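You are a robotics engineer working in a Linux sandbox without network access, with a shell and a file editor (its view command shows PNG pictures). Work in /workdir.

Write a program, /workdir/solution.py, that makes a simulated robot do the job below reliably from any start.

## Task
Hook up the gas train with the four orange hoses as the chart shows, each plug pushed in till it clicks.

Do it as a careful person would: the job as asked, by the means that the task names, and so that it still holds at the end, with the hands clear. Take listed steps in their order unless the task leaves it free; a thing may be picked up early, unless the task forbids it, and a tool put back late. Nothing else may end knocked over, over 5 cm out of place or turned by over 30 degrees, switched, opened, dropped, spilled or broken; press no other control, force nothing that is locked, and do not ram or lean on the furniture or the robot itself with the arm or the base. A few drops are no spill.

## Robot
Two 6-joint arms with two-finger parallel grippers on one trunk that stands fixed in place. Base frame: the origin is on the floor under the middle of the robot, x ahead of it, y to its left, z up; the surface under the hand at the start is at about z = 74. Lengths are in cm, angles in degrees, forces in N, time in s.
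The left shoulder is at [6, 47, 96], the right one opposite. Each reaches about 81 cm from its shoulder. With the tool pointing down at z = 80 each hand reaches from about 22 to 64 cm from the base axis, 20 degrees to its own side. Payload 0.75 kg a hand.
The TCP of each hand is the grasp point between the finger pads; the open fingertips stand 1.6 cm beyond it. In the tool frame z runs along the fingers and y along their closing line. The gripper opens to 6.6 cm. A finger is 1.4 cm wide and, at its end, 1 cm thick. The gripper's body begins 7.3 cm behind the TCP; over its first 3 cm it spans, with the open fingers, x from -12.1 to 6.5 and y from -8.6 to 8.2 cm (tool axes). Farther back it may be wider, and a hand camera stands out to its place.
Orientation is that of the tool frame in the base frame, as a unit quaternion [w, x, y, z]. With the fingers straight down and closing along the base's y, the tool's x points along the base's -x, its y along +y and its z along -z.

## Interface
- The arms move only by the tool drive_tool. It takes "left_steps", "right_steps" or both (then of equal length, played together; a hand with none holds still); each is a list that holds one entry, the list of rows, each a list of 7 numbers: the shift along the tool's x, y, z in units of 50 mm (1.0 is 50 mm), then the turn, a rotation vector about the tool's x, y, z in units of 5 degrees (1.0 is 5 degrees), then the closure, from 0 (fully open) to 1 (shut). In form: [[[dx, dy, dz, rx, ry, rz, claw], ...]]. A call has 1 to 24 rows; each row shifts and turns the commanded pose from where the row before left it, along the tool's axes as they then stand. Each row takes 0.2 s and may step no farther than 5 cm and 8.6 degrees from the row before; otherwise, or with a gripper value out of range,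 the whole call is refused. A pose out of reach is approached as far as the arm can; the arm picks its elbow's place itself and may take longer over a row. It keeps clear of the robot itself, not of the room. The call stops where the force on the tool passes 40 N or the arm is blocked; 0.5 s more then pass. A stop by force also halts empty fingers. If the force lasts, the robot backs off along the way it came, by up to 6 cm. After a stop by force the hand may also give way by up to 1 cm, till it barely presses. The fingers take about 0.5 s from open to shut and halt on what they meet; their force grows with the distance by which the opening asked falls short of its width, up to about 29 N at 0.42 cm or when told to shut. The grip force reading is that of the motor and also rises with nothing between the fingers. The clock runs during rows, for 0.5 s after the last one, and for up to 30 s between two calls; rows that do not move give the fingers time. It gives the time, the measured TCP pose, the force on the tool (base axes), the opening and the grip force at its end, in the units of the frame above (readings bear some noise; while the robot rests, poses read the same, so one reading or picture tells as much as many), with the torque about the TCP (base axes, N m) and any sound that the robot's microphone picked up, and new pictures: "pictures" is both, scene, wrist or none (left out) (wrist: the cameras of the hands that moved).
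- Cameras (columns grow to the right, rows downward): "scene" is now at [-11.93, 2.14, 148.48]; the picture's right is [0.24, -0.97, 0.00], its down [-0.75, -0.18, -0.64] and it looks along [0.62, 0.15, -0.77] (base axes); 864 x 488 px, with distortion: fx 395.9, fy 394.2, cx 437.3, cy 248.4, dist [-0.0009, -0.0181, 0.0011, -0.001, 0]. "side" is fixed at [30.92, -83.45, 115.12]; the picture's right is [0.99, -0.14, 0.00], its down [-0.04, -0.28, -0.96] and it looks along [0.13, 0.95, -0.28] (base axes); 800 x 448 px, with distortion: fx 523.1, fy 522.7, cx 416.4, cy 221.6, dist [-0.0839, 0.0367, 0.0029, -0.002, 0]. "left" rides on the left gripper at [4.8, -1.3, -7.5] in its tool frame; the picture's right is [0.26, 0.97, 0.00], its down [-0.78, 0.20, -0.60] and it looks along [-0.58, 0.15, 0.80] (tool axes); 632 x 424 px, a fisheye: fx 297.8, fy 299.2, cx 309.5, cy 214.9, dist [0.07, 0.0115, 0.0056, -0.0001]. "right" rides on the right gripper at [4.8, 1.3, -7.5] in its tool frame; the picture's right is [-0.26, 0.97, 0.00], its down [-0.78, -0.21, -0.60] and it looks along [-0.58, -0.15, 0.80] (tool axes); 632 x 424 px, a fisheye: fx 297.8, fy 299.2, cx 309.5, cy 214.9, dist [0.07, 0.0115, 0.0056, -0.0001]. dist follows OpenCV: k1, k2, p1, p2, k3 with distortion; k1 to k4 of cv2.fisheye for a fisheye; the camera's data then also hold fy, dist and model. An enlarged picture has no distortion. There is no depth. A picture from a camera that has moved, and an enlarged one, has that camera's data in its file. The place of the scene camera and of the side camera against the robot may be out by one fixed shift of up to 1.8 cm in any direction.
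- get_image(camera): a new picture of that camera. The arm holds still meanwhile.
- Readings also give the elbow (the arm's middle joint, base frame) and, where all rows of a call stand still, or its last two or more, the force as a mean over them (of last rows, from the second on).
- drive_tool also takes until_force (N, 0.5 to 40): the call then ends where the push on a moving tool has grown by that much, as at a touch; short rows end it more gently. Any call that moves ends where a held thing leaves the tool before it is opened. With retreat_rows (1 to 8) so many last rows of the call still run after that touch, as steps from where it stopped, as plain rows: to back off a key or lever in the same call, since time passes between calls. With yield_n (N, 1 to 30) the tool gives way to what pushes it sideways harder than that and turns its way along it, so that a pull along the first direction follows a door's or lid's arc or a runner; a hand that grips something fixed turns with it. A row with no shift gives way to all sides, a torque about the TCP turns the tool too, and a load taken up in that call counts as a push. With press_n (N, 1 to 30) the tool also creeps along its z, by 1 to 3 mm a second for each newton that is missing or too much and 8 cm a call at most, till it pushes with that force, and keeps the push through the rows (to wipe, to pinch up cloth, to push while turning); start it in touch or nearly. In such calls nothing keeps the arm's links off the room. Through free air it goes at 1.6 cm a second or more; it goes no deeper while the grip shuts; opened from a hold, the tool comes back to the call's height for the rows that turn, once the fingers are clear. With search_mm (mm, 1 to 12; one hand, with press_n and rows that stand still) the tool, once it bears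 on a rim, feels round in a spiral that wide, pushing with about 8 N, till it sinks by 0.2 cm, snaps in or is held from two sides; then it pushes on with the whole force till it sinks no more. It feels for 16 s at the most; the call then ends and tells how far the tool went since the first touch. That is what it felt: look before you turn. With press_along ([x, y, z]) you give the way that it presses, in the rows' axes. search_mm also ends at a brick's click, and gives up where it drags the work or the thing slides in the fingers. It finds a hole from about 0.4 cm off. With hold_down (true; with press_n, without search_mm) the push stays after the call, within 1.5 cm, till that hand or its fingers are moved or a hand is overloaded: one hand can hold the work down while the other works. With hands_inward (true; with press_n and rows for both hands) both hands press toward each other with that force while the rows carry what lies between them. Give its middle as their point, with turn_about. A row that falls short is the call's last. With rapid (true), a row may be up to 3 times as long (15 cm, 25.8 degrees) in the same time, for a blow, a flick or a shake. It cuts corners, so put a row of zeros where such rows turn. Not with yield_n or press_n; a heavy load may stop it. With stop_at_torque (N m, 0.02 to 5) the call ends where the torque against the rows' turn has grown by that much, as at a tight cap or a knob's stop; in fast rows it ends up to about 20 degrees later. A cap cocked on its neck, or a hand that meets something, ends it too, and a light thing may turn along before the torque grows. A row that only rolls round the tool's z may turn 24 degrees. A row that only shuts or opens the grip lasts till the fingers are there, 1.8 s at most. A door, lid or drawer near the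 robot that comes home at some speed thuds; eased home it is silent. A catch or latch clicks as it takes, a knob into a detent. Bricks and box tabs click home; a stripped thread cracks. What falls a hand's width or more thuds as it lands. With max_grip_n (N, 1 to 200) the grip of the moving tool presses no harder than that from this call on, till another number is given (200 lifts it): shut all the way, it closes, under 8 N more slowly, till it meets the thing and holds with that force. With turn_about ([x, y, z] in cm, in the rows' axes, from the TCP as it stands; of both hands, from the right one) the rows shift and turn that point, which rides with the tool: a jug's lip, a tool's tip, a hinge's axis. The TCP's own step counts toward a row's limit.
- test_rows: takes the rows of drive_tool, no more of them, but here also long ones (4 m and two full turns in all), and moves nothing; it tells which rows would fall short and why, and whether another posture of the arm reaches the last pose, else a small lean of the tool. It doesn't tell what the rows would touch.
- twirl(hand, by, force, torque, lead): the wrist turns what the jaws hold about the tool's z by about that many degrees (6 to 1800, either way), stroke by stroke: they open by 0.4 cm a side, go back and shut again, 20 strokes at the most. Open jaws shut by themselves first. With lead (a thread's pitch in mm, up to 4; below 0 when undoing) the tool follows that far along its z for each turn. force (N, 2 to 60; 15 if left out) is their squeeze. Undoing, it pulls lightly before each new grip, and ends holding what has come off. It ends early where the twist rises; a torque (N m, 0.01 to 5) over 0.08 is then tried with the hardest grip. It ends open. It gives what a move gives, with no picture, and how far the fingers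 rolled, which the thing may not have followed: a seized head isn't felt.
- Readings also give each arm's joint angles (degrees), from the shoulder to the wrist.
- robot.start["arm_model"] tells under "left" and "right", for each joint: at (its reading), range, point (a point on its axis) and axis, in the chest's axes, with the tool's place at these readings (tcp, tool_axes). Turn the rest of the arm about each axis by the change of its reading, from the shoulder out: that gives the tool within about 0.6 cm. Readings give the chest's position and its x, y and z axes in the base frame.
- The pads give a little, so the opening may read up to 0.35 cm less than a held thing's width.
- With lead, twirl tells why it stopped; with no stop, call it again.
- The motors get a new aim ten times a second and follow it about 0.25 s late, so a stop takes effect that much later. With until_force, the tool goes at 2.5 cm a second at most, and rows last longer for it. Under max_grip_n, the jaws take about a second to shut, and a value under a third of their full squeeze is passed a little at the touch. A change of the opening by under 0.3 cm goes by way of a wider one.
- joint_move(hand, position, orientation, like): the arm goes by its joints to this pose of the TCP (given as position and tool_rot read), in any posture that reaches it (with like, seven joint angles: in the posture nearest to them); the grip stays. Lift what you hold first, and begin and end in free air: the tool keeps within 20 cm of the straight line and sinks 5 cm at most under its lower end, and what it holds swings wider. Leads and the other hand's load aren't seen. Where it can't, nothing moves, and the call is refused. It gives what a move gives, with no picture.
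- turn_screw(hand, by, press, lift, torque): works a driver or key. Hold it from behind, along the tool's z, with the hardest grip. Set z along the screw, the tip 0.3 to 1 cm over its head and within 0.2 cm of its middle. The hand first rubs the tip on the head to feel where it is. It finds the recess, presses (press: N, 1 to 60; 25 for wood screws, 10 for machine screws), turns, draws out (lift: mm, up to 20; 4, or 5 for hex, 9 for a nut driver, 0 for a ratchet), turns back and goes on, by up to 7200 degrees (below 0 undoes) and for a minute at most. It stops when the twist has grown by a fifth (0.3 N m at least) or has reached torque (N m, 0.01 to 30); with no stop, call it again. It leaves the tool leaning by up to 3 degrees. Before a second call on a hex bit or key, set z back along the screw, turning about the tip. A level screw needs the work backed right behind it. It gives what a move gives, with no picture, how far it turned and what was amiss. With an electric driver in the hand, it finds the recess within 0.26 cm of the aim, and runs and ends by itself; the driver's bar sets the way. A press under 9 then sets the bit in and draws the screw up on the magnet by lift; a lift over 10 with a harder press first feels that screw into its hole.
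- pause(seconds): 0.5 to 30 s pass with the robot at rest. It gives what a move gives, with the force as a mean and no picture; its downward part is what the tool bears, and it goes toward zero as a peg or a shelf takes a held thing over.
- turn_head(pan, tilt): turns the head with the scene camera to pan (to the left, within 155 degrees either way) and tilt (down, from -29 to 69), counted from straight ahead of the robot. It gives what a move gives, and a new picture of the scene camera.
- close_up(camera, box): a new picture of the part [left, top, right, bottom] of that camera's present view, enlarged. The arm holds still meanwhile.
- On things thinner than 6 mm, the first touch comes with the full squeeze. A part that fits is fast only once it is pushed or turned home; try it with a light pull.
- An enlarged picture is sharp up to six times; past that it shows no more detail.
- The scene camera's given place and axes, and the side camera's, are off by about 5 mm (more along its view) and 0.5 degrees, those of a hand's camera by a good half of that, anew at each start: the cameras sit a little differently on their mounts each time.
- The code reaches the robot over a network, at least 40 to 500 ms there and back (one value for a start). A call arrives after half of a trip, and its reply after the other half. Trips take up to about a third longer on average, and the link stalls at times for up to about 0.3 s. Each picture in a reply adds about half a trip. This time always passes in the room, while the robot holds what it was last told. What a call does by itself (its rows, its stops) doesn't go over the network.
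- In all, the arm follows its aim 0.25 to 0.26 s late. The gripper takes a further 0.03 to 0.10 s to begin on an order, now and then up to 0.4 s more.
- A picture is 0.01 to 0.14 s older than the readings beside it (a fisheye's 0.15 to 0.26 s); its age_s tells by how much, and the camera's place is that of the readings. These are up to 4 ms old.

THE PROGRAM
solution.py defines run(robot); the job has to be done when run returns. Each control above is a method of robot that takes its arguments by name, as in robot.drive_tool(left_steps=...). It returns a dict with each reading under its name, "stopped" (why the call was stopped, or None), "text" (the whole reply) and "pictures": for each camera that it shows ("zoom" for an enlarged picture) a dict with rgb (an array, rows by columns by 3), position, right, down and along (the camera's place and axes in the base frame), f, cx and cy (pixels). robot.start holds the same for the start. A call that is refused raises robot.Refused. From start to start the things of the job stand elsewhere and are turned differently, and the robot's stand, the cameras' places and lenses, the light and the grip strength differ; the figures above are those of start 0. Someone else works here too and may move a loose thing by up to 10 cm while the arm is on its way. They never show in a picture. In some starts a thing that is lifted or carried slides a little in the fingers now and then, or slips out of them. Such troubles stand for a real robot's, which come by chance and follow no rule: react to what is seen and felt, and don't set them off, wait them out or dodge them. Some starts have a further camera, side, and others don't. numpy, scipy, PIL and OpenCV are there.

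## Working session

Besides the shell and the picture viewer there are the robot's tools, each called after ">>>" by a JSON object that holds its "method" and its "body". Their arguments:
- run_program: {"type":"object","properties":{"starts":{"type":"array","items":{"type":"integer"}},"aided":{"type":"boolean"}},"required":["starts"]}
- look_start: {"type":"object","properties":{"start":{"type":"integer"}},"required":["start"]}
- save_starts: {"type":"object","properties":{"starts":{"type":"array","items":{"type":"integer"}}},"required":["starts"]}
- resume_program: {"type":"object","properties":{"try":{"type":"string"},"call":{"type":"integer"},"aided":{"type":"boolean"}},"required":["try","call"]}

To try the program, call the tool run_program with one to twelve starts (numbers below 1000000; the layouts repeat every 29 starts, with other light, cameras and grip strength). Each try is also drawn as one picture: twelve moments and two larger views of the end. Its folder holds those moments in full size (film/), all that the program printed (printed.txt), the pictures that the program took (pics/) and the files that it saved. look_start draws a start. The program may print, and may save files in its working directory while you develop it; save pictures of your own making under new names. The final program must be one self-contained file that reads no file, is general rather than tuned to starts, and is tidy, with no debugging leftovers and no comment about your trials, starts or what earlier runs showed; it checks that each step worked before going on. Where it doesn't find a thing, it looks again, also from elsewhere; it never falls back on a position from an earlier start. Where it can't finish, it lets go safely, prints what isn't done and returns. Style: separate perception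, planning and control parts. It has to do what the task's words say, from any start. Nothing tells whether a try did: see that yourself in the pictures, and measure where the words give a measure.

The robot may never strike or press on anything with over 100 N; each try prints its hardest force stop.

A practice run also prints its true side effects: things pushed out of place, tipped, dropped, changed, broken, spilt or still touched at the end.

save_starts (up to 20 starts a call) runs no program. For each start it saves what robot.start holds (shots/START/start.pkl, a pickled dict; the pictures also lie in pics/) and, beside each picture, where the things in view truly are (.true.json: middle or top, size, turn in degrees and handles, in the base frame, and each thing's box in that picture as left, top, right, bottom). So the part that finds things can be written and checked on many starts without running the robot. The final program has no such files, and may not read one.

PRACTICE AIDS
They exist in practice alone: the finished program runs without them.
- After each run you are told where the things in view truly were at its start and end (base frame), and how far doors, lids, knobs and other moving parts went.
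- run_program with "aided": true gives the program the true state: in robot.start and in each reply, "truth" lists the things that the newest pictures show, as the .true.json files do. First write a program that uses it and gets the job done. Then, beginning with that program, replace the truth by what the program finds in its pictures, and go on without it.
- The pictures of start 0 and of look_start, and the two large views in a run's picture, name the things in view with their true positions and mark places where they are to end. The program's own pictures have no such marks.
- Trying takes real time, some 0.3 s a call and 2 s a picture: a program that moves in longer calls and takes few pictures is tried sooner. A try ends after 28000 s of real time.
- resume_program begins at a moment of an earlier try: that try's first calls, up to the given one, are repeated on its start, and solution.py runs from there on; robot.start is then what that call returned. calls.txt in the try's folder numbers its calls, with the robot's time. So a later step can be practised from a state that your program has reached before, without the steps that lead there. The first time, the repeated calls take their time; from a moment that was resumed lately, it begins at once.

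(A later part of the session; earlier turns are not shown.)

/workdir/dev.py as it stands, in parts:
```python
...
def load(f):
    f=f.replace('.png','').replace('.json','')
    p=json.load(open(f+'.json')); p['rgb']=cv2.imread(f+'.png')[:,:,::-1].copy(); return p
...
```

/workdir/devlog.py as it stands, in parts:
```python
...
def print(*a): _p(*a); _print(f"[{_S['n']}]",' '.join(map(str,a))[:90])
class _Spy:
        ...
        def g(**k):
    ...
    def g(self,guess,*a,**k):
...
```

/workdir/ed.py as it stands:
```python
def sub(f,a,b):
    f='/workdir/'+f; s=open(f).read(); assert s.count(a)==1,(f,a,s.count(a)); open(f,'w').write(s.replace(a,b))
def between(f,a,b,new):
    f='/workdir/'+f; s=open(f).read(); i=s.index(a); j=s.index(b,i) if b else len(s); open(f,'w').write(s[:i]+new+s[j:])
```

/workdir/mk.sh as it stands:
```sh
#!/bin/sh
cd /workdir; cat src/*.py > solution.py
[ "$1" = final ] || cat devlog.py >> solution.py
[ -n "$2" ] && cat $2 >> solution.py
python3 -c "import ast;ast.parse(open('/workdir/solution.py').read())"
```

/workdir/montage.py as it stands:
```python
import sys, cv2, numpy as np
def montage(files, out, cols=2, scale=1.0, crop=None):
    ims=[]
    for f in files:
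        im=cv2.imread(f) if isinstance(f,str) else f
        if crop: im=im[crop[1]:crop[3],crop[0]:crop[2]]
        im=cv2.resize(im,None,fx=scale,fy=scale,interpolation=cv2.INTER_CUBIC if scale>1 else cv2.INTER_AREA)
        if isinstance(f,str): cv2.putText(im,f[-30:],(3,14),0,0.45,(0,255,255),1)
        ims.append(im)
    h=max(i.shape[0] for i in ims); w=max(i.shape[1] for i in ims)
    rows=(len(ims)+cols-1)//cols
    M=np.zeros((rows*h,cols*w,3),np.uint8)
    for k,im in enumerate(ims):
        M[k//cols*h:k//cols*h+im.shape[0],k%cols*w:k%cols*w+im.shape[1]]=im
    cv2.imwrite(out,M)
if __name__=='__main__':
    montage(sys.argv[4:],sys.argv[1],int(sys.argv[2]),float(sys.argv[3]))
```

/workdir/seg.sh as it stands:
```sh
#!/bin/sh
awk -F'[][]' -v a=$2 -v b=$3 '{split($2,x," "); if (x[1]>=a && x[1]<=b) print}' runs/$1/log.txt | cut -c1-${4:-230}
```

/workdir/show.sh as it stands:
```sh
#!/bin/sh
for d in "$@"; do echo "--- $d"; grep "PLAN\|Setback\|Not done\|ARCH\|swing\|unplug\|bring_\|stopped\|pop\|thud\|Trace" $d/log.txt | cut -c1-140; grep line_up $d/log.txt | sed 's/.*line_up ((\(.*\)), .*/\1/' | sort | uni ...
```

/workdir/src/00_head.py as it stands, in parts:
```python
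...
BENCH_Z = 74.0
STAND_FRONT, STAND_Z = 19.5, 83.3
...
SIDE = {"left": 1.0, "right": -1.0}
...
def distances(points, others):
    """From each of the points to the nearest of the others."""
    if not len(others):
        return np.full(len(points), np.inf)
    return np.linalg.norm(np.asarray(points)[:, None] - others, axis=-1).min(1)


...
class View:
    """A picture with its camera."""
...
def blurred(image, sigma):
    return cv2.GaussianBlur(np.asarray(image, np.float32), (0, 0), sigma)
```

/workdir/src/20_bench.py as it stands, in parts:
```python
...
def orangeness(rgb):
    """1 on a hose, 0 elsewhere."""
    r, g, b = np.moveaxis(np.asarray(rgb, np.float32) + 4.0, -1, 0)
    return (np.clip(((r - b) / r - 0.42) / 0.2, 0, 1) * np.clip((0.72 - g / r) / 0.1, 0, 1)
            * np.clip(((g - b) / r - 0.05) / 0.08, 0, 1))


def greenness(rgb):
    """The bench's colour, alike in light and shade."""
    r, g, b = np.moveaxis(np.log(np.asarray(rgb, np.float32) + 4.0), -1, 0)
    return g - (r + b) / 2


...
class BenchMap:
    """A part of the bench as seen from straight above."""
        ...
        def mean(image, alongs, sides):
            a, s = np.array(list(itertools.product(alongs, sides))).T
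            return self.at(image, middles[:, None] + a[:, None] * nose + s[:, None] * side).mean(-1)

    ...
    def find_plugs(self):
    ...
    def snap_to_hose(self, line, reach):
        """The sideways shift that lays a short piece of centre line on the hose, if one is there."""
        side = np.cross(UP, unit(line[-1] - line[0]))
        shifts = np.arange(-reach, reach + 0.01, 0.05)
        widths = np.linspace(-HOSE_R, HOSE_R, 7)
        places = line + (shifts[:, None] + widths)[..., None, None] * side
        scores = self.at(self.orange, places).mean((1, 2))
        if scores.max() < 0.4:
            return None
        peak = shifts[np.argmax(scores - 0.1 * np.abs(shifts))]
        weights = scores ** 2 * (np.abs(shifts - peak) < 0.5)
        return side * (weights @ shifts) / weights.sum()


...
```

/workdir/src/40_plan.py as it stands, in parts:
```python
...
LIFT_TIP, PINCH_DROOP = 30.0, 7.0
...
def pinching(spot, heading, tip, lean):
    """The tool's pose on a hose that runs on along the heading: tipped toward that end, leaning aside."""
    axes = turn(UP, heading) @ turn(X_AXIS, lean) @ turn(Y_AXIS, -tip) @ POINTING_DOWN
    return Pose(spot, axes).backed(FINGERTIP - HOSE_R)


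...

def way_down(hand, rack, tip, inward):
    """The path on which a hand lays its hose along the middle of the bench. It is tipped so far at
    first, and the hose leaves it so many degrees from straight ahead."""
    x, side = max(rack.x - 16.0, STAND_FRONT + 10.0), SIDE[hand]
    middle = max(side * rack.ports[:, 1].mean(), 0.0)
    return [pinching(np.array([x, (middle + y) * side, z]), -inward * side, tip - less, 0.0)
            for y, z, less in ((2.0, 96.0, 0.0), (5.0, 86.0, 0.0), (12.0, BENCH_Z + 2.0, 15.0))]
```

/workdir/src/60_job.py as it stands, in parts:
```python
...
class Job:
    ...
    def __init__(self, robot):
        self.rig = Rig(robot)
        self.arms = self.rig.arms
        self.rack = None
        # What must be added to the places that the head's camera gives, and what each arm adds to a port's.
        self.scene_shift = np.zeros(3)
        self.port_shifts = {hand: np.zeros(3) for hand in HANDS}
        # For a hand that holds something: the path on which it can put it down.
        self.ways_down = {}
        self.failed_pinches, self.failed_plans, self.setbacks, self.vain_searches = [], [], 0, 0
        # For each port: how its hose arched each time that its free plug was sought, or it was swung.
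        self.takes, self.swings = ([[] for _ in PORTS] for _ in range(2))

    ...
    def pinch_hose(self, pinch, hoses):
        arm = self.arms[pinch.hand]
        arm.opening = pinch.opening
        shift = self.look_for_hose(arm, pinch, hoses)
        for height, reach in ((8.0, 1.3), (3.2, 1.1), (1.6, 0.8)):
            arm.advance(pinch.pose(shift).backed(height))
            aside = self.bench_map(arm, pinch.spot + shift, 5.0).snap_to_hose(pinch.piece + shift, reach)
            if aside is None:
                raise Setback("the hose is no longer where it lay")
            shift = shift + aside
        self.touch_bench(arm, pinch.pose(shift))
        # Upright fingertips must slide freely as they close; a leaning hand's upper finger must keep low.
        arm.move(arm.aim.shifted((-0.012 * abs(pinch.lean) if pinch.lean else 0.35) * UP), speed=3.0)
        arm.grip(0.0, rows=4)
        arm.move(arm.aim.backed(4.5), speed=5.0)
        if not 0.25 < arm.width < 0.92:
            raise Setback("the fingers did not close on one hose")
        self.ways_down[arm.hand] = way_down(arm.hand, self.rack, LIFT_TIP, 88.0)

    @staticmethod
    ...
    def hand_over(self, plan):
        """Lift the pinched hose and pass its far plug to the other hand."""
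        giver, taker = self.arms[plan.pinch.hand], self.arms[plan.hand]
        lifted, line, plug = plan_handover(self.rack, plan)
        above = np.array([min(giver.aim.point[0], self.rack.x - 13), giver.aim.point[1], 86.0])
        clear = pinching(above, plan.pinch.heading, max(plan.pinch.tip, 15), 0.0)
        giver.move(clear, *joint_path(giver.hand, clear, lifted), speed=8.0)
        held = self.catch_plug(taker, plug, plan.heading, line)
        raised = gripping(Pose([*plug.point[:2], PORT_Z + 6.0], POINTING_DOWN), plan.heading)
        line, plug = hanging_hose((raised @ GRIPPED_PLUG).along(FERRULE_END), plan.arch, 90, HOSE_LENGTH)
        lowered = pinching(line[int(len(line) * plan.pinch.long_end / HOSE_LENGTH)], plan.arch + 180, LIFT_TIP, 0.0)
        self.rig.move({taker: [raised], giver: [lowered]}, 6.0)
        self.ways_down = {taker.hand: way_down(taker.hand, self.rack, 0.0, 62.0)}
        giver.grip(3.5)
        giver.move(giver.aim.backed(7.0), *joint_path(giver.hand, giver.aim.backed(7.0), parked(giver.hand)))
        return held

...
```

View /workdir/v/a.png

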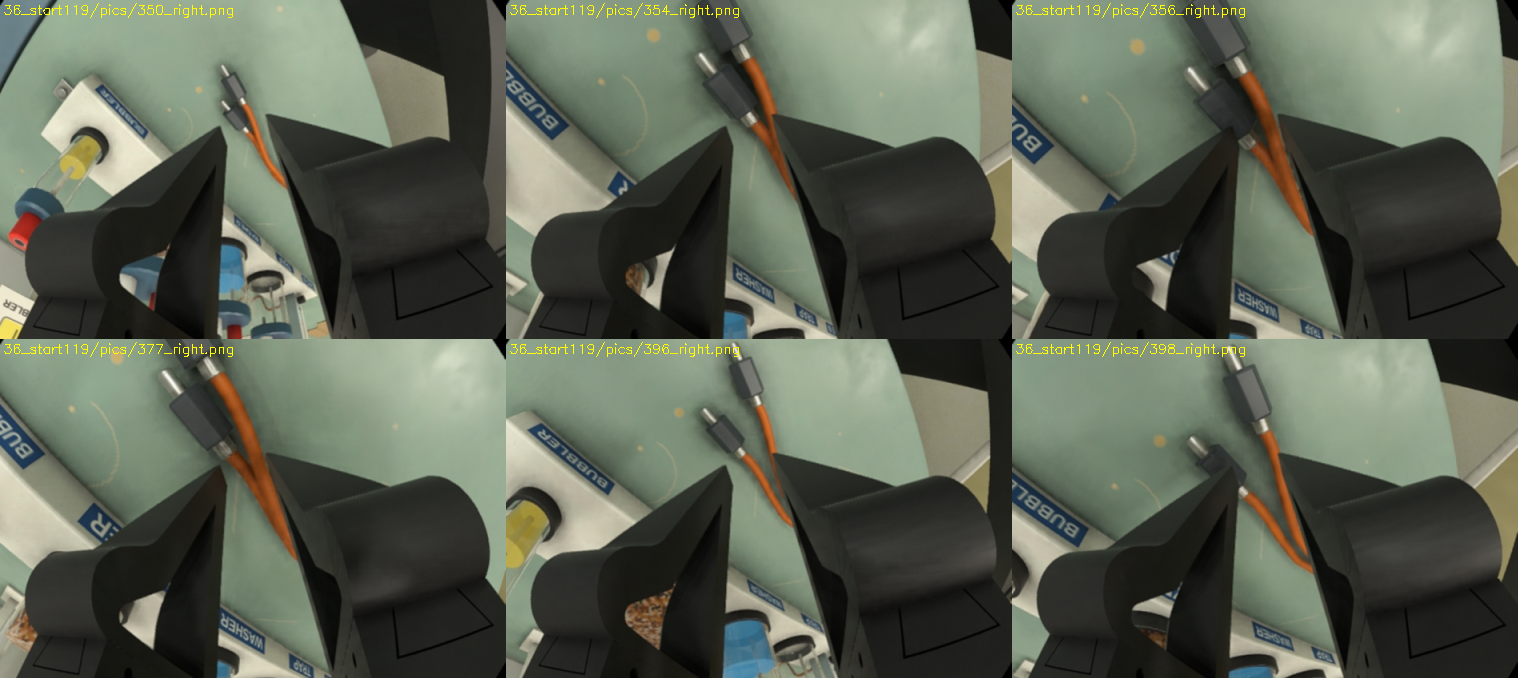

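```bash
cd /workdir && rm -f v/a.png; P=runs/036_start119/pics; python3 montage.py v/a.png 2 0.8 $P/347_zoom.png $P/391_zoom.png; ./show.sh runs/036_start119 | head -40; ./seg.sh 036_start135 95 108 200; ./seg.sh 036_start126 2 20 200
```

```text
--- runs/036_start119
[  3     5s] PLAN (4, 5) left heading -15 arch -132.0 pinch [29.15 -3.44 74.37] long 22.5 hd 84 tip 0 lean 0 open 2.8 cpu 3.9
[112   200s] Setback: the plug did not go into the white port of the washer
[122   222s] PLAN (1, 3) right heading 20 arch 132.0 pinch [32.38 13.31 74.37] long 22.5 hd -77 tip 0 lean 0 open 2.0 cpu 2.8
[174   319s] ARCH 141
[207   381s] PLAN (4, 5) right heading 10 arch 132.0 pinch [43.21 20.54 74.37] long 23.5 hd -85 tip 0 lean 20 open 1.9 cpu 3.7
[272   504s] ARCH 126
[304   568s] PLAN (0, 2) left heading 5 arch -120.0 pinch [ 36.94 -11.05  74.37] long 24.5 hd 74 tip 0 lean 0 open 1.9 cpu 1.9
[318   591s] Setback: the fingers did not close on one hose
[324   600s] PLAN (0, 2) left heading 5 arch -120.0 pinch [ 36.99 -10.04  74.37] long 23.5 hd 73 tip 0 lean -8 open 1.9 cpu 2.0
[340   628s] Setback: the fingers did not close on one hose
[346   637s] PLAN (0, 2) left heading 5 arch -120.0 pinch [ 35.35 -12.81  74.37] long 25.5 hd 70 tip 0 lean 8 open 1.9 cpu 0.7
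[353   650s] Setback: the hose is no longer where it lay
[359   658s] PLAN (0, 2) left heading 5 arch -120.0 pinch [ 35.31 -12.77  74.37] long 25.5 hd 70 tip 0 lean -13 open 1.9 cpu 0.8
[368   672s] Setback: the hose is no longer where it lay
[374   682s] PLAN (0, 2) left heading 5 arch -120.0 pinch [ 35.66 -11.85  74.37] long 24.5 hd 68 tip 0 lean 13 open 1.9 cpu 1.0
[383   696s] Setback: the hose is no longer where it lay
[389   704s] PLAN (0, 2) left heading 5 arch -120.0 pinch [ 35.61 -11.81  74.37] long 24.5 hd 67 tip 0 lean 0 open 1.9 cpu 1.0
[403   726s] Setback: the fingers did not close on one hose
[409   734s] PLAN (0, 2) left heading 5 arch -120.0 pinch [36.47 -9.99 74.37] long 22.5 hd 66 tip 0 lean -8 open 1.9 cpu 0.8
[469   849s] ARCH -120
[505   918s] PLAN (6, 7) right heading 0 arch 125.0 pinch [38.07 10.22 74.37] long 22.5 hd -95 tip 0 lean 0 open 2.8 cpu 1.4
[558  1014s] ARCH 117
      1 -0.22, 0.0;      1 0.0, 0.0;      1 0.22, -0.15;      9 0.22, 0.0;      1 0.22, 0.15;      1 0.44, 0.0;      1 0.66, 0.0;
[ 95   175s]     l [47.27 20.96 91.53] F[-10   5   3] w1.38 q[  48   18  119 -100   44  129] 
[ 96   177s]     l [47.25 20.99 91.51] F[ 0  1 -1] w2.67 q[ 48  18 119 -99  44 129] 
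[ 97   180s]     l [41.66 20.77 94.37] F[ 4 -5 -3] w2.67 q[ 56  10 125 -91  49 125] 
[ 98   185s]     l [ 27.72  42.88 103.39] F[-1 -1 -2] w2.67 q[ 10 -26 120   1  86  10] 
[100   186s] OPEN [1, 3, 4, 5, 6, 7]
[100   186s] == begin_link []
[100   186s] find_hoses [([[24.1, -1.6], [32.4, -31.1]], 0.09), ([[37.9, -8.6], [37.6, 22.0]], 0.05), ([[28.7, -15.8], [22.1, 14.2]], 0.69)]
[100   186s] PLAN (4, 5) left heading -20 arch -132.0 pinch [ 31.04 -25.41  74.37] long 23.5 hd 100 tip 0 lean 0 open 2.8 cpu 2.2
[100   186s] == pinch_hose []
[101   195s]     r [ 32.72 -31.32  92.53] F[0 0 2] w2.79 q[ 30  -4 121   0  62 -69] 
[102   196s]     r [ 32.73 -31.22  90.04] F[ 0 -1  3] w2.79 q[ 30  -1 123   0  57 -69] 
[103   196s] shift_from (None, [])
[104   198s]     r [ 31.44 -28.21  89.78] F[-4 -4 -1] w2.79 q[ 36   1 122   0  57 -64] 
[105   198s] shift_from (array([0.95, 0.02, 0.  ]), [array([ 33.4 , -31.04])])
[106   200s]     r [ 31.93 -25.39  83.53] F[-2 -4  2] w2.79 q[ 40  12 122   0  47 -60] 
[107   200s] snap_to_hose None
[107   200s] Setback: the hose is no longer where it lay
[107   200s] == recover [1]
[108   201s]     r [ 31.96 -25.36  83.5 ] F[-3 -4  2] w2.79 q[ 40  12 121   0  47 -60] 
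[  3     5s] OPEN [0, 1, 2, 3, 4, 5, 6, 7]
[  3     5s] == begin_link []
[  3     5s] find_hoses [([[33.5, 31.4], [35.0, 0.8]], 0.06), ([[23.2, 23.8], [22.5, -6.8]], 0.04), ([[39.4, 34.4], [38.7, 3.9]], 0.06), ([[35.3, 24.5], [37.3, -6.0]], 0.73), ([[42.7, 24.4]], 1.0)]
[  3     5s] PLAN (4, 5) right heading 15 arch 132.0 pinch [33.22 19.9  74.37] long 17.5 hd -88 tip 0 lean 0 open 1.9 cpu 6.0
[  3     5s] == pinch_hose []
[  4    20s]     l [33.76 31.73 92.41] F[0 0 2] w1.87 q[ 29  -2 120   0  62 -58] 
[  5    22s]     l [33.88 31.65 90.02] F[1 0 2] w1.87 q[ 29   0 122   0  57 -59] 
[  6    22s] shift_from (array([ 1.25, -1.28,  0.  ]), [array([41.1 , 32.89]), array([34.78, 30.08]), array([36.19, 22.9 ])])
[  7    26s]     l [34.6  18.64 83.59] F[0 0 2] w1.87 q[ 45  22 106   0  53 -43] 
[  8    26s] snap_to_hose [-0.01 -0.    0.  ]
[  9    28s]     l [34.5  18.58 78.77] F[1 0 2] w1.87 q[ 45  27 108   0  45 -43] 
[ 10    28s] snap_to_hose [-0.16 -0.    0.  ]
[ 11    30s]     l [34.29 18.64 77.14] F[0 0 2] w1.87 q[ 45  29 108   0  42 -43] 
[ 12    30s] snap_to_hose [-0.06 -0.    0.  ]
[ 12    30s] == touch_bench []
[ 13    31s]     l [34.28 18.62 76.47] F[0 1 2] w1.87 q[ 45  30 109   0  41 -43] 
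[ 14    32s]     l [34.29 18.56 76.22] F[0 2 6] w1.85 q[ 45  30 109   0  41 -43] 
[ 15    33s]     l [34.33 18.55 76.13] F[-1  2 16] w1.8 q[ 45  30 109   0  40 -43] 
[ 16    34s]     l [34.34 18.56 76.14] F[-2  4 13] w1.84 q[ 45  30 109   0  40 -43] 
[ 17    35s]     l [34.33 18.58 76.16] F[1 2 8] w1.86 q[ 45  30 109   0  40 -43] 
[ 18    37s]     l [34.3  18.55 76.16] F[0 1 3] w0.0 q[ 45  30 109   0  40 -43] 
[ 19    39s]     l [33.69 19.09 79.62] F[ 1 -1 -4] w0.0 q[ 45  26 109   0  47 -43] 
[ 19    39s] Setback: the fingers did not close on one hose
[ 19    39s] == recover [1]
[ 20    40s]     l [33.69 19.08 79.67] F[ 0  1 -3] w2.69 q[ 45  26 109   0  47 -43] 
```

View /workdir/v/a.png

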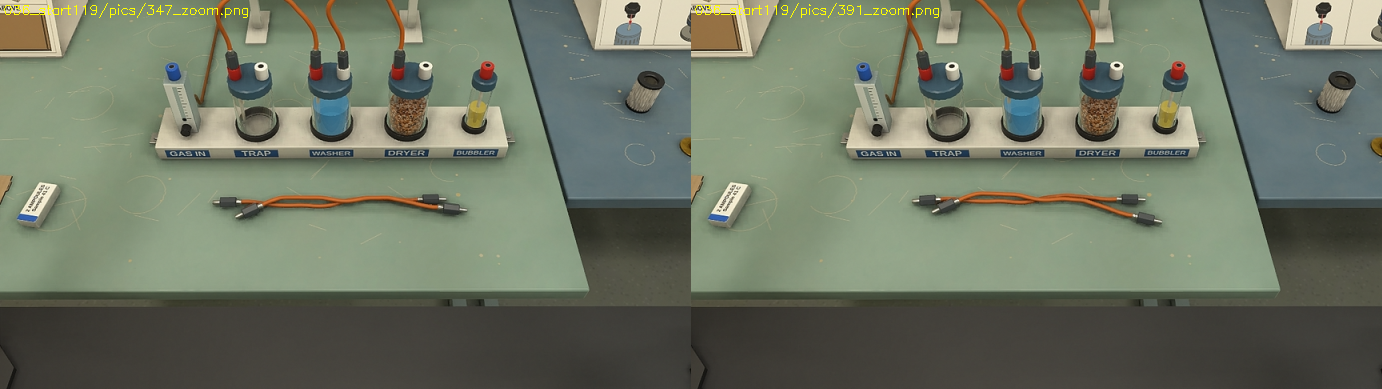

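```bash
cd /workdir && rm -f v/a.png; ls runs/036_start135/pics | grep "left.png\|right.png" | tr '\n' ' '; echo; ls runs/036_start126/pics | grep "left.png\|right.png" | head -8 | tr '\n' ' '; P=runs/036_start135/pics; Q=runs/036_start126/pics; python3 montage.py v/a.png 3 0.8 $(ls $P/*_right.png | awk -F/ '{split($NF,a,"_"); if (a[1]>100) print}' | head -3) $(ls $Q/*_left.png | sed -n 3,5p)
```

```text
000_left.png 000_right.png 007_left.png 009_left.png 012_left.png 014_left.png 128_right.png 130_right.png 132_right.png 143_right.png 145_right.png 147_right.png 149_right.png 258_right.png 260_right.png 262_right.png 264_right.png 354_left.png 356_left.png 358_left.png 360_left.png 
000_left.png 000_right.png 007_left.png 010_left.png 012_left.png 014_left.png 034_left.png 037_left.png 
```

View /workdir/v/a.png

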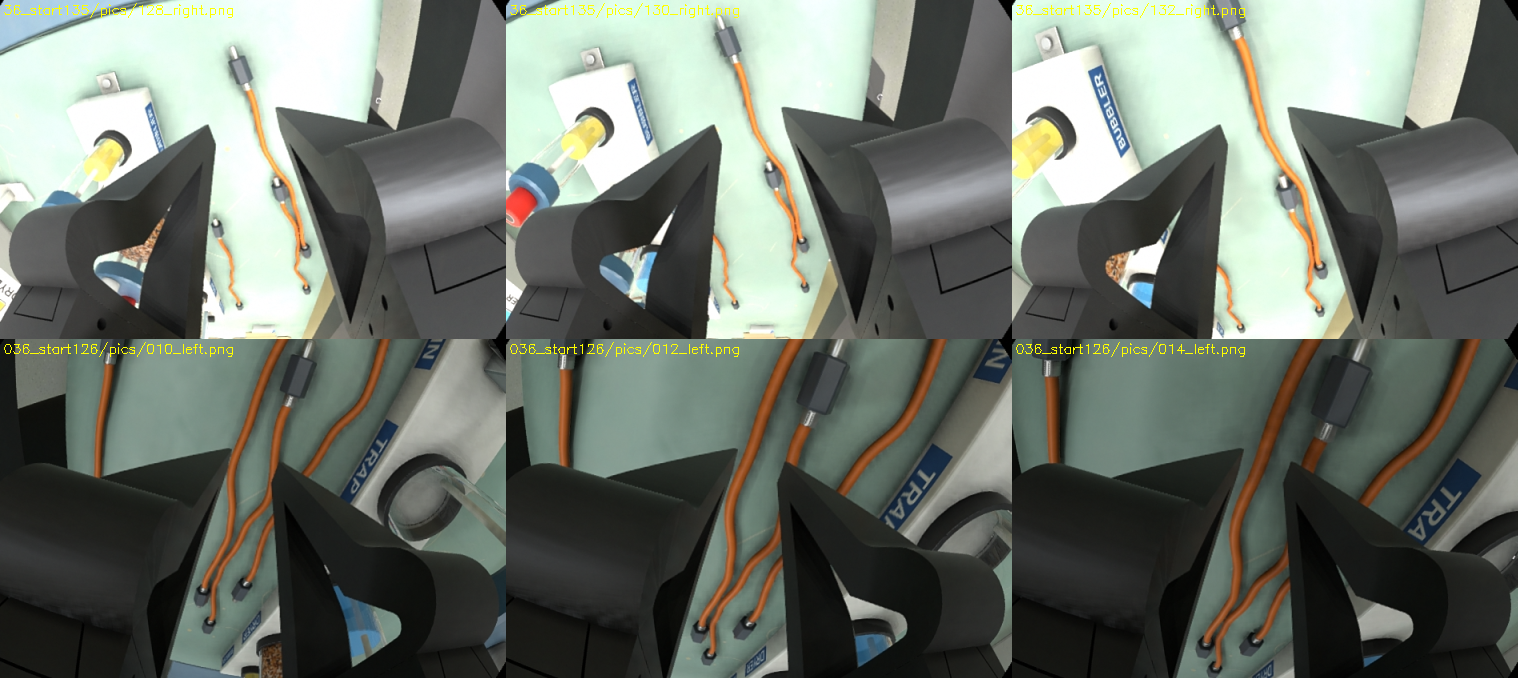

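```bash
cd /workdir && cat > /tmp/c1.py <<'EOF'
from dev import *
p=load('runs/036_start135/pics/132_right.png'); im=p['rgb']
for y in (70,100,130,160,190):
    row=im[y,270:345].astype(int); k=np.argmax(row[:,0]-row[:,2])
    print(y,row[k-5:k+6].tolist(),orangeness(row[k-5:k+6]).round(1))
print(im[100,240],im[150,400])
ims=[]
for f in ['128','130','132','147']:
    im=load(f'runs/036_start135/pics/{f}_right.png')['rgb']; ims.append(im[:300,200:450,::-1].copy()); ims.append(cv2.cvtColor((255*orangeness(blurred(im,0.7))).astype(np.uint8)[:300,200:450],cv2.COLOR_GRAY2BGR))
montage(ims,'v/a.png',4,1.4)
# exposure of hand pictures over all runs
out=[]
for d in sorted(glob.glob('runs/03[1-9]*')):
    v=[]
    for f in sorted(glob.glob(d+'/pics/*_left.png')+glob.glob(d+'/pics/*_right.png'))[2:12:3]:
        im=cv2.imread(f)[:,:,::-1].astype(float); r,g,b=np.moveaxis(im+4,-1,0); m=((r-b)/r>0.5)&((g-b)/r>0.12)&(g/r<0.85)&(r>60)
        m=cv2.erode(m.astype(np.uint8),np.ones((3,3),np.uint8))>0
        if m.sum()>50: v.append((np.median(r[m]),np.median((g/r)[m]),np.percentile((g/r)[m],80)))
    print(d[5:],np.max(v,0).round(2),end='; ')
EOF
rm -f v/a.png; PYTHONPATH=.:$PYTHONPATH python3 /tmp/c1.py
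```

```text
70 [[115, 117, 105], [136, 116, 96], [173, 119, 82], [218, 132, 71], [247, 146, 66], [253, 154, 64], [255, 165, 72], [255, 176, 83], [255, 188, 97], [255, 189, 98], [255, 181, 88]] [0.  0.  0.1 1.  1.  1.  0.7 0.3 0.  0.  0.1]
100 [[122, 133, 119], [133, 128, 111], [157, 121, 92], [197, 124, 74], [238, 141, 68], [254, 155, 68], [255, 165, 72], [255, 177, 83], [255, 187, 92], [255, 189, 93], [255, 186, 89]] [0.  0.  0.  0.8 1.  1.  0.7 0.2 0.  0.  0. ]
130 [[153, 161, 145], [166, 151, 127], [189, 137, 97], [221, 135, 74], [246, 146, 67], [255, 161, 71], [255, 171, 79], [255, 181, 90], [255, 185, 95], [255, 185, 92], [254, 172, 78]] [0.  0.  0.  1.  1.  0.8 0.4 0.1 0.  0.  0.4]
160 [[130, 140, 125], [146, 134, 113], [175, 127, 89], [216, 135, 74], [245, 149, 68], [253, 162, 69], [255, 177, 82], [255, 188, 93], [255, 190, 96], [255, 186, 92], [253, 171, 80]] [0.  0.  0.  0.9 1.  0.7 0.2 0.  0.  0.  0.4]
190 [[253, 171, 77], [255, 185, 89], [255, 190, 94], [255, 194, 96], [255, 186, 87], [252, 175, 75], [245, 166, 75], [241, 175, 104], [228, 192, 143], [219, 216, 185], [206, 222, 200]] [0.4 0.  0.  0.  0.  0.2 0.4 0.  0.  0.  0. ]
[229 254 236] [84 91 88]
031_start10 [173.     0.6    0.61]; 031_start11 [155.     0.58   0.67]; 031_start12 [187.5    0.58   0.68]; 031_start2 [174.     0.58   0.6 ]; 032_start13 [174.     0.56   0.64]; 032_start14 [228.     0.6    0.62]; 032_start15 [220.     0.59   0.6 ]; 032_start16 [200.     0.54   0.56]; 033_start17 [183.     0.57   0.59]; 033_start18 [180.     0.6    0.62]; 033_start19 [227.     0.63   0.64]; 033_start20 [191.     0.6    0.62]; 034_start21 [213.     0.58   0.6 ]; 034_start22 [237.     0.57   0.76]; 034_start23 [144.     0.56   0.66]; 034_start24 [205.     0.57   0.58]; 035_start25 [220.     0.6    0.61]; 035_start26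 [191.     0.58   0.6 ]; 035_start27 [167.     0.62   0.65]; 035_start28 [174.     0.57   0.59]; 036_start119 [207.     0.56   0.59]; 036_start121 [175.     0.56   0.65]; 036_start125 [207.     0.58   0.69]; 036_start126 [166.     0.58   0.6 ]; 036_start130 [211.     0.56   0.63]; 036_start131 [173.     0.57   0.59]; 036_start132 [168.     0.58   0.59]; 036_start135 [259.     0.67   0.72]; 
```

View /workdir/v/a.png

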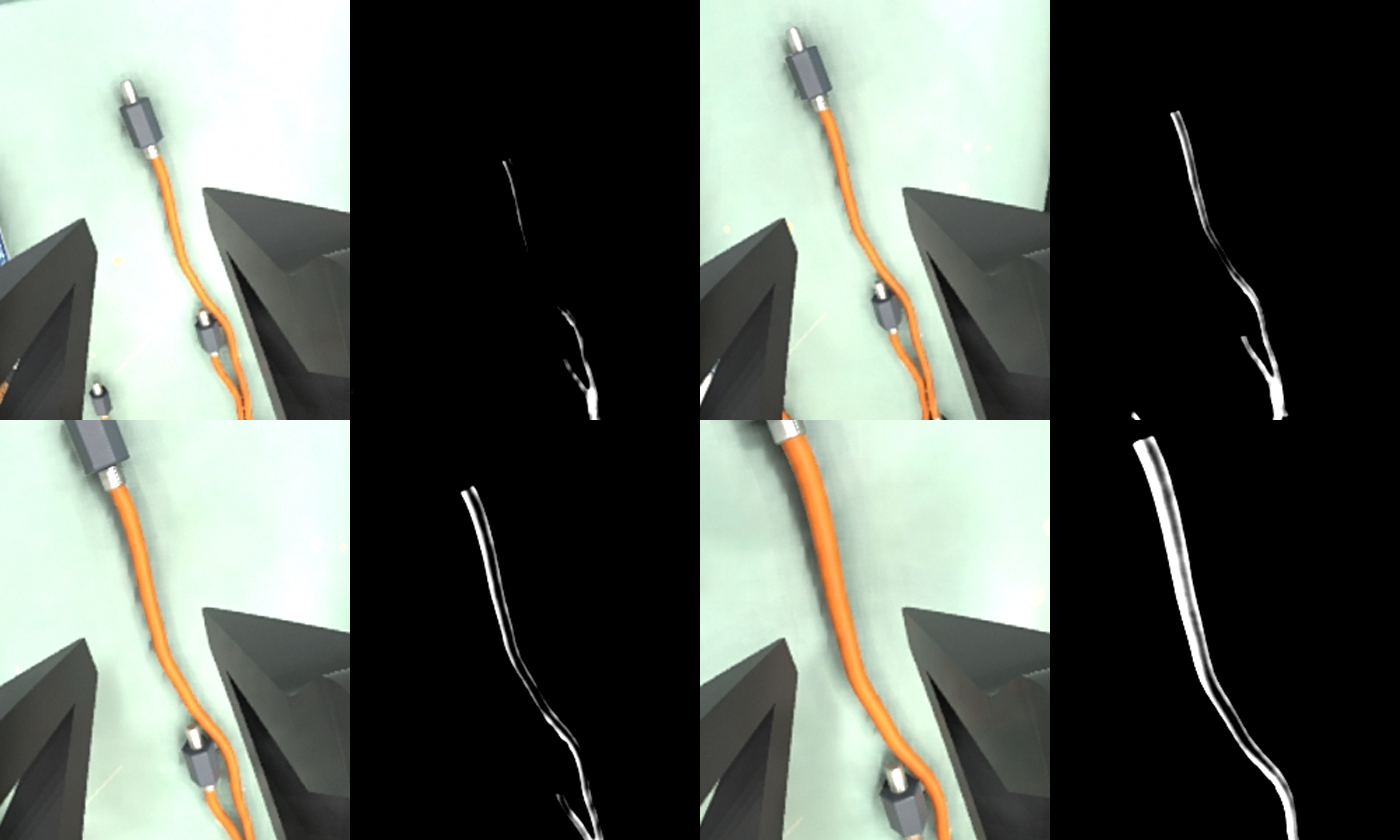

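>>> {"method": "save_starts", "body": {"starts": [200,201,202,203,204,205,206,207,208,209,210,211,212,213,214,215,216,217,218,219]}}

```text
shots/200: start.pkl, pics/000_scene.true.json, pics/000_right.true.json, pics/000_left.true.json, pics/000_side.true.json
shots/201: start.pkl, pics/000_scene.true.json, pics/000_right.true.json, pics/000_left.true.json, pics/000_side.true.json
shots/202: start.pkl, pics/000_scene.true.json, pics/000_right.true.json, pics/000_left.true.json, pics/000_side.true.json
shots/203: start.pkl, pics/000_scene.true.json, pics/000_right.true.json, pics/000_left.true.json, pics/000_side.true.json
shots/204: start.pkl, pics/000_scene.true.json, pics/000_right.true.json, pics/000_left.true.json, pics/000_side.true.json
shots/205: start.pkl, pics/000_scene.true.json, pics/000_right.true.json, pics/000_left.true.json, pics/000_side.true.json
shots/206: start.pkl, pics/000_scene.true.json, pics/000_right.true.json, pics/000_left.true.json, pics/000_side.true.json
shots/207: start.pkl, pics/000_scene.true.json, pics/000_right.true.json, pics/000_left.true.json, pics/000_side.true.json
shots/208: start.pkl, pics/000_scene.true.json, pics/000_right.true.json, pics/000_left.true.json, pics/000_side.true.json
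shots/209: start.pkl, pics/000_scene.true.json, pics/000_right.true.json, pics/000_left.true.json, pics/000_side.true.json
shots/210: start.pkl, pics/000_scene.true.json, pics/000_right.true.json, pics/000_left.true.json, pics/000_side.true.json
shots/211: start.pkl, pics/000_scene.true.json, pics/000_right.true.json, pics/000_left.true.json, pics/000_side.true.json
shots/212: start.pkl, pics/000_scene.true.json, pics/000_right.true.json, pics/000_left.true.json, pics/000_side.true.json
shots/213: start.pkl, pics/000_scene.true.json, pics/000_right.true.json, pics/000_left.true.json, pics/000_side.true.json
shots/214: start.pkl, pics/000_scene.true.json, pics/000_right.true.json, pics/000_left.true.json, pics/000_side.true.json
shots/215: start.pkl, pics/000_scene.true.json, pics/000_right.true.json, pics/000_left.true.json, pics/000_side.true.json
shots/216: start.pkl, pics/000_scene.true.json, pics/000_right.true.json, pics/000_left.true.json, pics/000_side.true.json
shots/217: start.pkl, pics/000_scene.true.json, pics/000_right.true.json, pics/000_left.true.json, pics/000_side.true.json
shots/218: start.pkl, pics/000_scene.true.json, pics/000_right.true.json, pics/000_left.true.json, pics/000_side.true.json
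shots/219: start.pkl, pics/000_scene.true.json, pics/000_right.true.json, pics/000_left.true.json, pics/000_side.true.json
```

>>> {"method": "save_starts", "body": {"starts": [220,221,222,223,224,225,226,227,228,229,230,231,232,233,234,235,236,237,238,239]}}

```text
shots/220: start.pkl, pics/000_scene.true.json, pics/000_right.true.json, pics/000_left.true.json, pics/000_side.true.json
shots/221: start.pkl, pics/000_scene.true.json, pics/000_right.true.json, pics/000_left.true.json, pics/000_side.true.json
shots/222: start.pkl, pics/000_scene.true.json, pics/000_right.true.json, pics/000_left.true.json, pics/000_side.true.json
shots/223: start.pkl, pics/000_scene.true.json, pics/000_right.true.json, pics/000_left.true.json, pics/000_side.true.json
shots/224: start.pkl, pics/000_scene.true.json, pics/000_right.true.json, pics/000_left.true.json, pics/000_side.true.json
shots/225: start.pkl, pics/000_scene.true.json, pics/000_right.true.json, pics/000_left.true.json, pics/000_side.true.json
shots/226: start.pkl, pics/000_scene.true.json, pics/000_right.true.json, pics/000_left.true.json, pics/000_side.true.json
shots/227: start.pkl, pics/000_scene.true.json, pics/000_right.true.json, pics/000_left.true.json, pics/000_side.true.json
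shots/228: start.pkl, pics/000_scene.true.json, pics/000_right.true.json, pics/000_left.true.json, pics/000_side.true.json
shots/229: start.pkl, pics/000_scene.true.json, pics/000_right.true.json, pics/000_left.true.json, pics/000_side.true.json
shots/230: start.pkl, pics/000_scene.true.json, pics/000_right.true.json, pics/000_left.true.json, pics/000_side.true.json
shots/231: start.pkl, pics/000_scene.true.json, pics/000_right.true.json, pics/000_left.true.json, pics/000_side.true.json
shots/232: start.pkl, pics/000_scene.true.json, pics/000_right.true.json, pics/000_left.true.json, pics/000_side.true.json
shots/233: start.pkl, pics/000_scene.true.json, pics/000_right.true.json, pics/000_left.true.json, pics/000_side.true.json
shots/234: start.pkl, pics/000_scene.true.json, pics/000_right.true.json, pics/000_left.true.json, pics/000_side.true.json
shots/235: start.pkl, pics/000_scene.true.json, pics/000_right.true.json, pics/000_left.true.json, pics/000_side.true.json
shots/236: start.pkl, pics/000_scene.true.json, pics/000_right.true.json, pics/000_left.true.json, pics/000_side.true.json
shots/237: start.pkl, pics/000_scene.true.json, pics/000_right.true.json, pics/000_left.true.json, pics/000_side.true.json
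shots/238: start.pkl, pics/000_scene.true.json, pics/000_right.true.json, pics/000_left.true.json, pics/000_side.true.json
shots/239: start.pkl, pics/000_scene.true.json, pics/000_right.true.json, pics/000_left.true.json, pics/000_side.true.json
```

>>> {"method": "save_starts", "body": {"starts": [240,241,242,243,244,245,246,247,248,249,250,251,252,253,254,255,256,257,258,259]}}

```text
shots/240: start.pkl, pics/000_scene.true.json, pics/000_right.true.json, pics/000_left.true.json, pics/000_side.true.json
shots/241: start.pkl, pics/000_scene.true.json, pics/000_right.true.json, pics/000_left.true.json, pics/000_side.true.json
shots/242: start.pkl, pics/000_scene.true.json, pics/000_right.true.json, pics/000_left.true.json, pics/000_side.true.json
shots/243: start.pkl, pics/000_scene.true.json, pics/000_right.true.json, pics/000_left.true.json, pics/000_side.true.json
shots/244: start.pkl, pics/000_scene.true.json, pics/000_right.true.json, pics/000_left.true.json, pics/000_side.true.json
shots/245: start.pkl, pics/000_scene.true.json, pics/000_right.true.json, pics/000_left.true.json, pics/000_side.true.json
shots/246: start.pkl, pics/000_scene.true.json, pics/000_right.true.json, pics/000_left.true.json, pics/000_side.true.json
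shots/247: start.pkl, pics/000_scene.true.json, pics/000_right.true.json, pics/000_left.true.json, pics/000_side.true.json
shots/248: start.pkl, pics/000_scene.true.json, pics/000_right.true.json, pics/000_left.true.json, pics/000_side.true.json
shots/249: start.pkl, pics/000_scene.true.json, pics/000_right.true.json, pics/000_left.true.json, pics/000_side.true.json
shots/250: start.pkl, pics/000_scene.true.json, pics/000_right.true.json, pics/000_left.true.json, pics/000_side.true.json
shots/251: start.pkl, pics/000_scene.true.json, pics/000_right.true.json, pics/000_left.true.json, pics/000_side.true.json
shots/252: start.pkl, pics/000_scene.true.json, pics/000_right.true.json, pics/000_left.true.json, pics/000_side.true.json
shots/253: start.pkl, pics/000_scene.true.json, pics/000_right.true.json, pics/000_left.true.json, pics/000_side.true.json
shots/254: start.pkl, pics/000_scene.true.json, pics/000_right.true.json, pics/000_left.true.json, pics/000_side.true.json
shots/255: start.pkl, pics/000_scene.true.json, pics/000_right.true.json, pics/000_left.true.json, pics/000_side.true.json
shots/256: start.pkl, pics/000_scene.true.json, pics/000_right.true.json, pics/000_left.true.json, pics/000_side.true.json
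shots/257: start.pkl, pics/000_scene.true.json, pics/000_right.true.json, pics/000_left.true.json, pics/000_side.true.json
shots/258: start.pkl, pics/000_scene.true.json, pics/000_right.true.json, pics/000_left.true.json, pics/000_side.true.json
shots/259: start.pkl, pics/000_scene.true.json, pics/000_right.true.json, pics/000_left.true.json, pics/000_side.true.json
```

```bash
cd /workdir && cat > t_expo.py <<'EOF'
from dev import *
rows=[]
for s in list(range(29))+list(range(200,260)):
    for c in ('scene','left','right'):
        im=blurred(load(f'shots/{s}/pics/000_{c}.png')['rgb'],1.0); g=greenness(im)
        m=(g>0.05)&(im[...,1]>im[...,2])&(im.mean(-1)>50)
        v=np.percentile(im[m],70,axis=0) if m.sum()>2000 else np.zeros(3)
        raw=load(f'shots/{s}/pics/000_{c}.png')['rgb'].astype(float)
        noise=np.median(np.abs(raw-blurred(raw,1.0))[m]) if m.any() else 0
        rows.append((s,c,v,(im.max(-1)>250).mean(),np.median(g[m]) if m.any() else 0,noise))
for c in ('scene','left','right'):
    R=sorted([r for r in rows if r[1]==c],key=lambda r:r[2][1])
    print(c,'green pct',np.percentile([r[2][1] for r in R],[0,10,50,90,100]),'greenness',np.percentile([r[4] for r in R],[0,10,50,90,100]).round(3).tolist(),'noise',np.percentile([r[5] for r in R],[0,50,100]))
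    print('  dark',[(r[0],int(r[2][1])) for r in R[:4]],'bright',[(r[0],int(r[2][1]),round(float(r[3]),2)) for r in R[-6:]])
    R=sorted(R,key=lambda r:(r[2][0]+1)/(r[2][2]+1)); print('  cast',[(r[0],round(float((r[2][0]+1)/(r[2][2]+1)),2)) for r in R[:3]+R[-3:]])
im=blurred(load('runs/036_start135/pics/000_right.png')['rgb'],1.0); g=greenness(im); m=(g>0.05)&(im[...,1]>im[...,2])&(im.mean(-1)>50); print(np.percentile(im[m],70,axis=0),(im.max(-1)>250).mean())
EOF
python3 t_expo.py
```

```text
scene green pct [107.53 128.41 147.09 170.82 203.18] greenness [0.07, 0.096, 0.122, 0.139, 0.154] noise [0.51 0.69 0.89]
  dark [(0, 107), (11, 115), (243, 116), (215, 116)] bright [(229, 177, 0.05), (225, 178, 0.05), (231, 184, 0.0), (228, 185, 0.04), (238, 190, 0.03), (252, 203, 0.06)]
  cast [(217, 0.87), (4, 0.89), (235, 0.89), (27, 1.28), (226, 1.31), (245, 1.34)]
left green pct [116.3  141.25 159.81 187.86 204.22] greenness [0.09, 0.11, 0.126, 0.141, 0.149] noise [0.54 0.63 0.79]
  dark [(13, 116), (10, 125), (5, 126), (243, 131)] bright [(212, 194, 0.06), (238, 199, 0.06), (252, 200, 0.05), (19, 201, 0.05), (257, 203, 0.05), (15, 204, 0.05)]
  cast [(207, 0.84), (231, 0.85), (253, 0.86), (251, 1.12), (221, 1.17), (8, 1.2)]
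right green pct [112.24 151.89 170.17 200.31 219.04] greenness [0.086, 0.106, 0.12, 0.134, 0.153] noise [0.52 0.61 0.77]
  dark [(7, 112), (245, 119), (228, 129), (227, 144)] bright [(238, 205, 0.07), (232, 206, 0.05), (14, 206, 0.06), (219, 208, 0.05), (3, 213, 0.09), (252, 219, 0.07)]
  cast [(216, 0.76), (4, 0.82), (2, 0.84), (221, 1.08), (210, 1.1), (211, 1.11)]
[215.34 241.98 219.65] 0.15816813947934083
```

```bash
cd /workdir && cat x_laydown.py x_unplug.py | head -60; cat > /tmp/e4.py <<'EOF'
from ed import *
J='src/60_job.py'; B='src/20_bench.py'; P='src/40_plan.py'
sub(B,'''    """1 on a hose, 0 elsewhere."""
    r, g, b = np.moveaxis(np.asarray(rgb, np.float32) + 4.0, -1, 0)
''','''    """1 on a hose, 0 elsewhere. In a glaring picture the red is greater than it reads."""
    r, g, b = np.moveaxis(np.asarray(rgb, np.float32) + 4.0, -1, 0)
    r = r + 4.0 * np.maximum(r - 240.0, 0.0)
''')
sub(B,'if scores.max() < 0.4:','if scores.max() < 0.2:')
between(P,'def way_down',None,'''def way_down(hand, rack, hoses, tip, inward):
    """The path on which a hand lays its hose along the middle of the bench, beside the other hoses.
    It is tipped so far at first, and the hose leaves it so many degrees from straight ahead."""
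    side, lying = SIDE[hand], [point for hose in hoses for point in hose.line]
    middle = max(side * rack.ports[:, 1].mean(), 0.0)
    lanes = {x: np.array([(x, (middle + y) * side, BENCH_Z) for y in range(-16, 15, 2)])
             for x in np.maximum(rack.x - np.array([16.0, 19.5, 23.0]), STAND_FRONT + 10.0)}
    x = max(lanes, key=lambda x: np.minimum(distances(lanes[x], lying), 4.0).mean())
    return [pinching(np.array([x, (middle + y) * side, z]), -inward * side, tip - less, 0.0)
            for y, z, less in ((2.0, 96.0, 0.0), (5.0, 86.0, 0.0), (12.0, BENCH_Z + 2.0, 15.0))]


''')
sub(J,'''        self.ways_down[arm.hand] = way_down(arm.hand, self.rack, LIFT_TIP, 88.0)
''','''        self.left_lying = [hose for hose in hoses if distances([pinch.spot], hose.line)[0] > 0]
        self.ways_down[arm.hand] = way_down(arm.hand, self.rack, self.left_lying, LIFT_TIP, 88.0)
''')
sub(J,'way_down(taker.hand, self.rack, 0.0, 62.0)','way_down(taker.hand, self.rack, self.left_lying, 0.0, 62.0)')
sub(J,'''        # For a hand that holds something: the path on which it can put it down.
        self.ways_down = {}
''','''        # For a hand that holds something: the path on which it can put it down, and the hoses in its way.
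        self.ways_down, self.left_lying = {}, []
''')
EOF
PYTHONPATH=.:$PYTHONPATH python3 /tmp/e4.py; cat > /tmp/c2.py <<'EOF'
from dev import *
ims=[]
for f in ['128','130','132','147']:
    p=load(f'runs/036_start135/pics/{f}_right.png'); im=p['rgb']; ims.append(cv2.cvtColor((255*orangeness(blurred(im,0.7))).astype(np.uint8),cv2.COLOR_GRAY2BGR))
    for gain in (1.0,1.1,1.25):
        q=dict(p); q['rgb']=np.clip(im*gain,0,255).astype(np.uint8); c=np.array([32.4,-31.1,74.75])
        print(f,gain,[x.point[:2] for x in BenchMap(View(q),c-13,c+13,c[2]).find_plugs()])
montage(ims,'v/a.png',2,0.8)
EOF
rm -f v/a.png; PYTHONPATH=.:$PYTHONPATH python3 /tmp/c2.py
```

```text
_ph=Job.push_home; _cnt=[0]
def _forced(self,arm,height):
    _cnt[0]+=1
    if _cnt[0]==1: raise Setback('forced')
    return _ph(self,arm,height)
Job.push_home=_forced

_fl=Job.finish_link; _cnt=[0]
def _forced(self,view,first,second):
    _cnt[0]+=1
    if _cnt[0]==2: self.tried[first]=['take']*7
    return _fl(self,view,first,second)
Job.finish_link=_forced
128 1.0 []
128 1.1 []
128 1.25 []
130 1.0 [array([ 33.39, -31.  ])]
130 1.1 []
130 1.25 []
132 1.0 [array([ 33.26, -30.93])]
132 1.1 []
132 1.25 []
147 1.0 [array([ 34.22, -22.29])]
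147 1.1 [array([ 33.9 , -22.52])]
147 1.25 []
```

View /workdir/v/a.png

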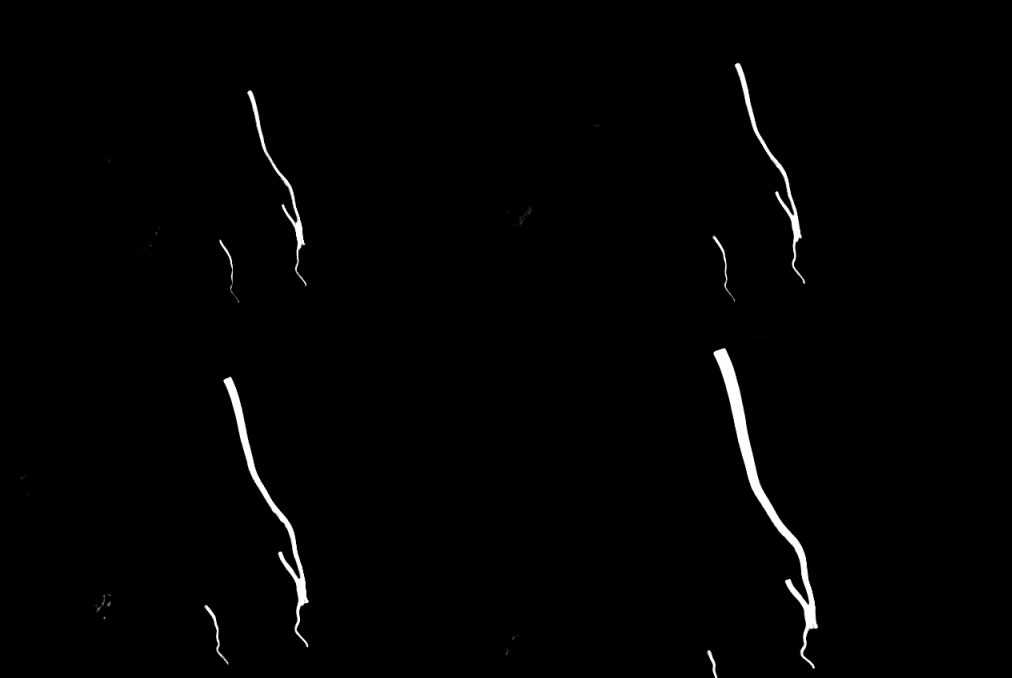

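```bash
cd /workdir && cat > /tmp/e5.py <<'EOF'
from ed import *
B='src/20_bench.py'
sub(B,'''    """The bench's colour, alike in light and shade."""
    r, g, b = np.moveaxis(np.log(np.asarray(rgb, np.float32) + 4.0), -1, 0)
    return g - (r + b) / 2
''','''    """The bench's colour, alike in light and shade. Glare is taken for the bench."""
    r, g, b = np.moveaxis(np.log(np.asarray(rgb, np.float32) + 4.0), -1, 0)
    return np.where(rgb[..., 1] > 245, 0.12, g - (r + b) / 2)
''')
EOF
PYTHONPATH=.:$PYTHONPATH python3 /tmp/e5.py; PYTHONPATH=.:$PYTHONPATH python3 /tmp/c2.py; ./mk.sh dev
```

```text
128 1.0 [array([ 33.4, -31. ])]
128 1.1 [array([ 33.45, -31.09])]
128 1.25 [array([ 33.45, -31.09])]
130 1.0 [array([ 33.41, -31.02])]
130 1.1 [array([ 33.42, -31.04])]
130 1.25 [array([ 33.4 , -31.01])]
132 1.0 [array([ 33.28, -30.91])]
132 1.1 [array([ 33.28, -30.91])]
132 1.25 [array([ 33.28, -30.92])]
147 1.0 [array([ 34.41, -22.27])]
147 1.1 [array([ 34.41, -22.35]), array([ 27.99, -20.41])]
147 1.25 [array([ 34.43, -22.45]), array([ 27.91, -20.09])]
```

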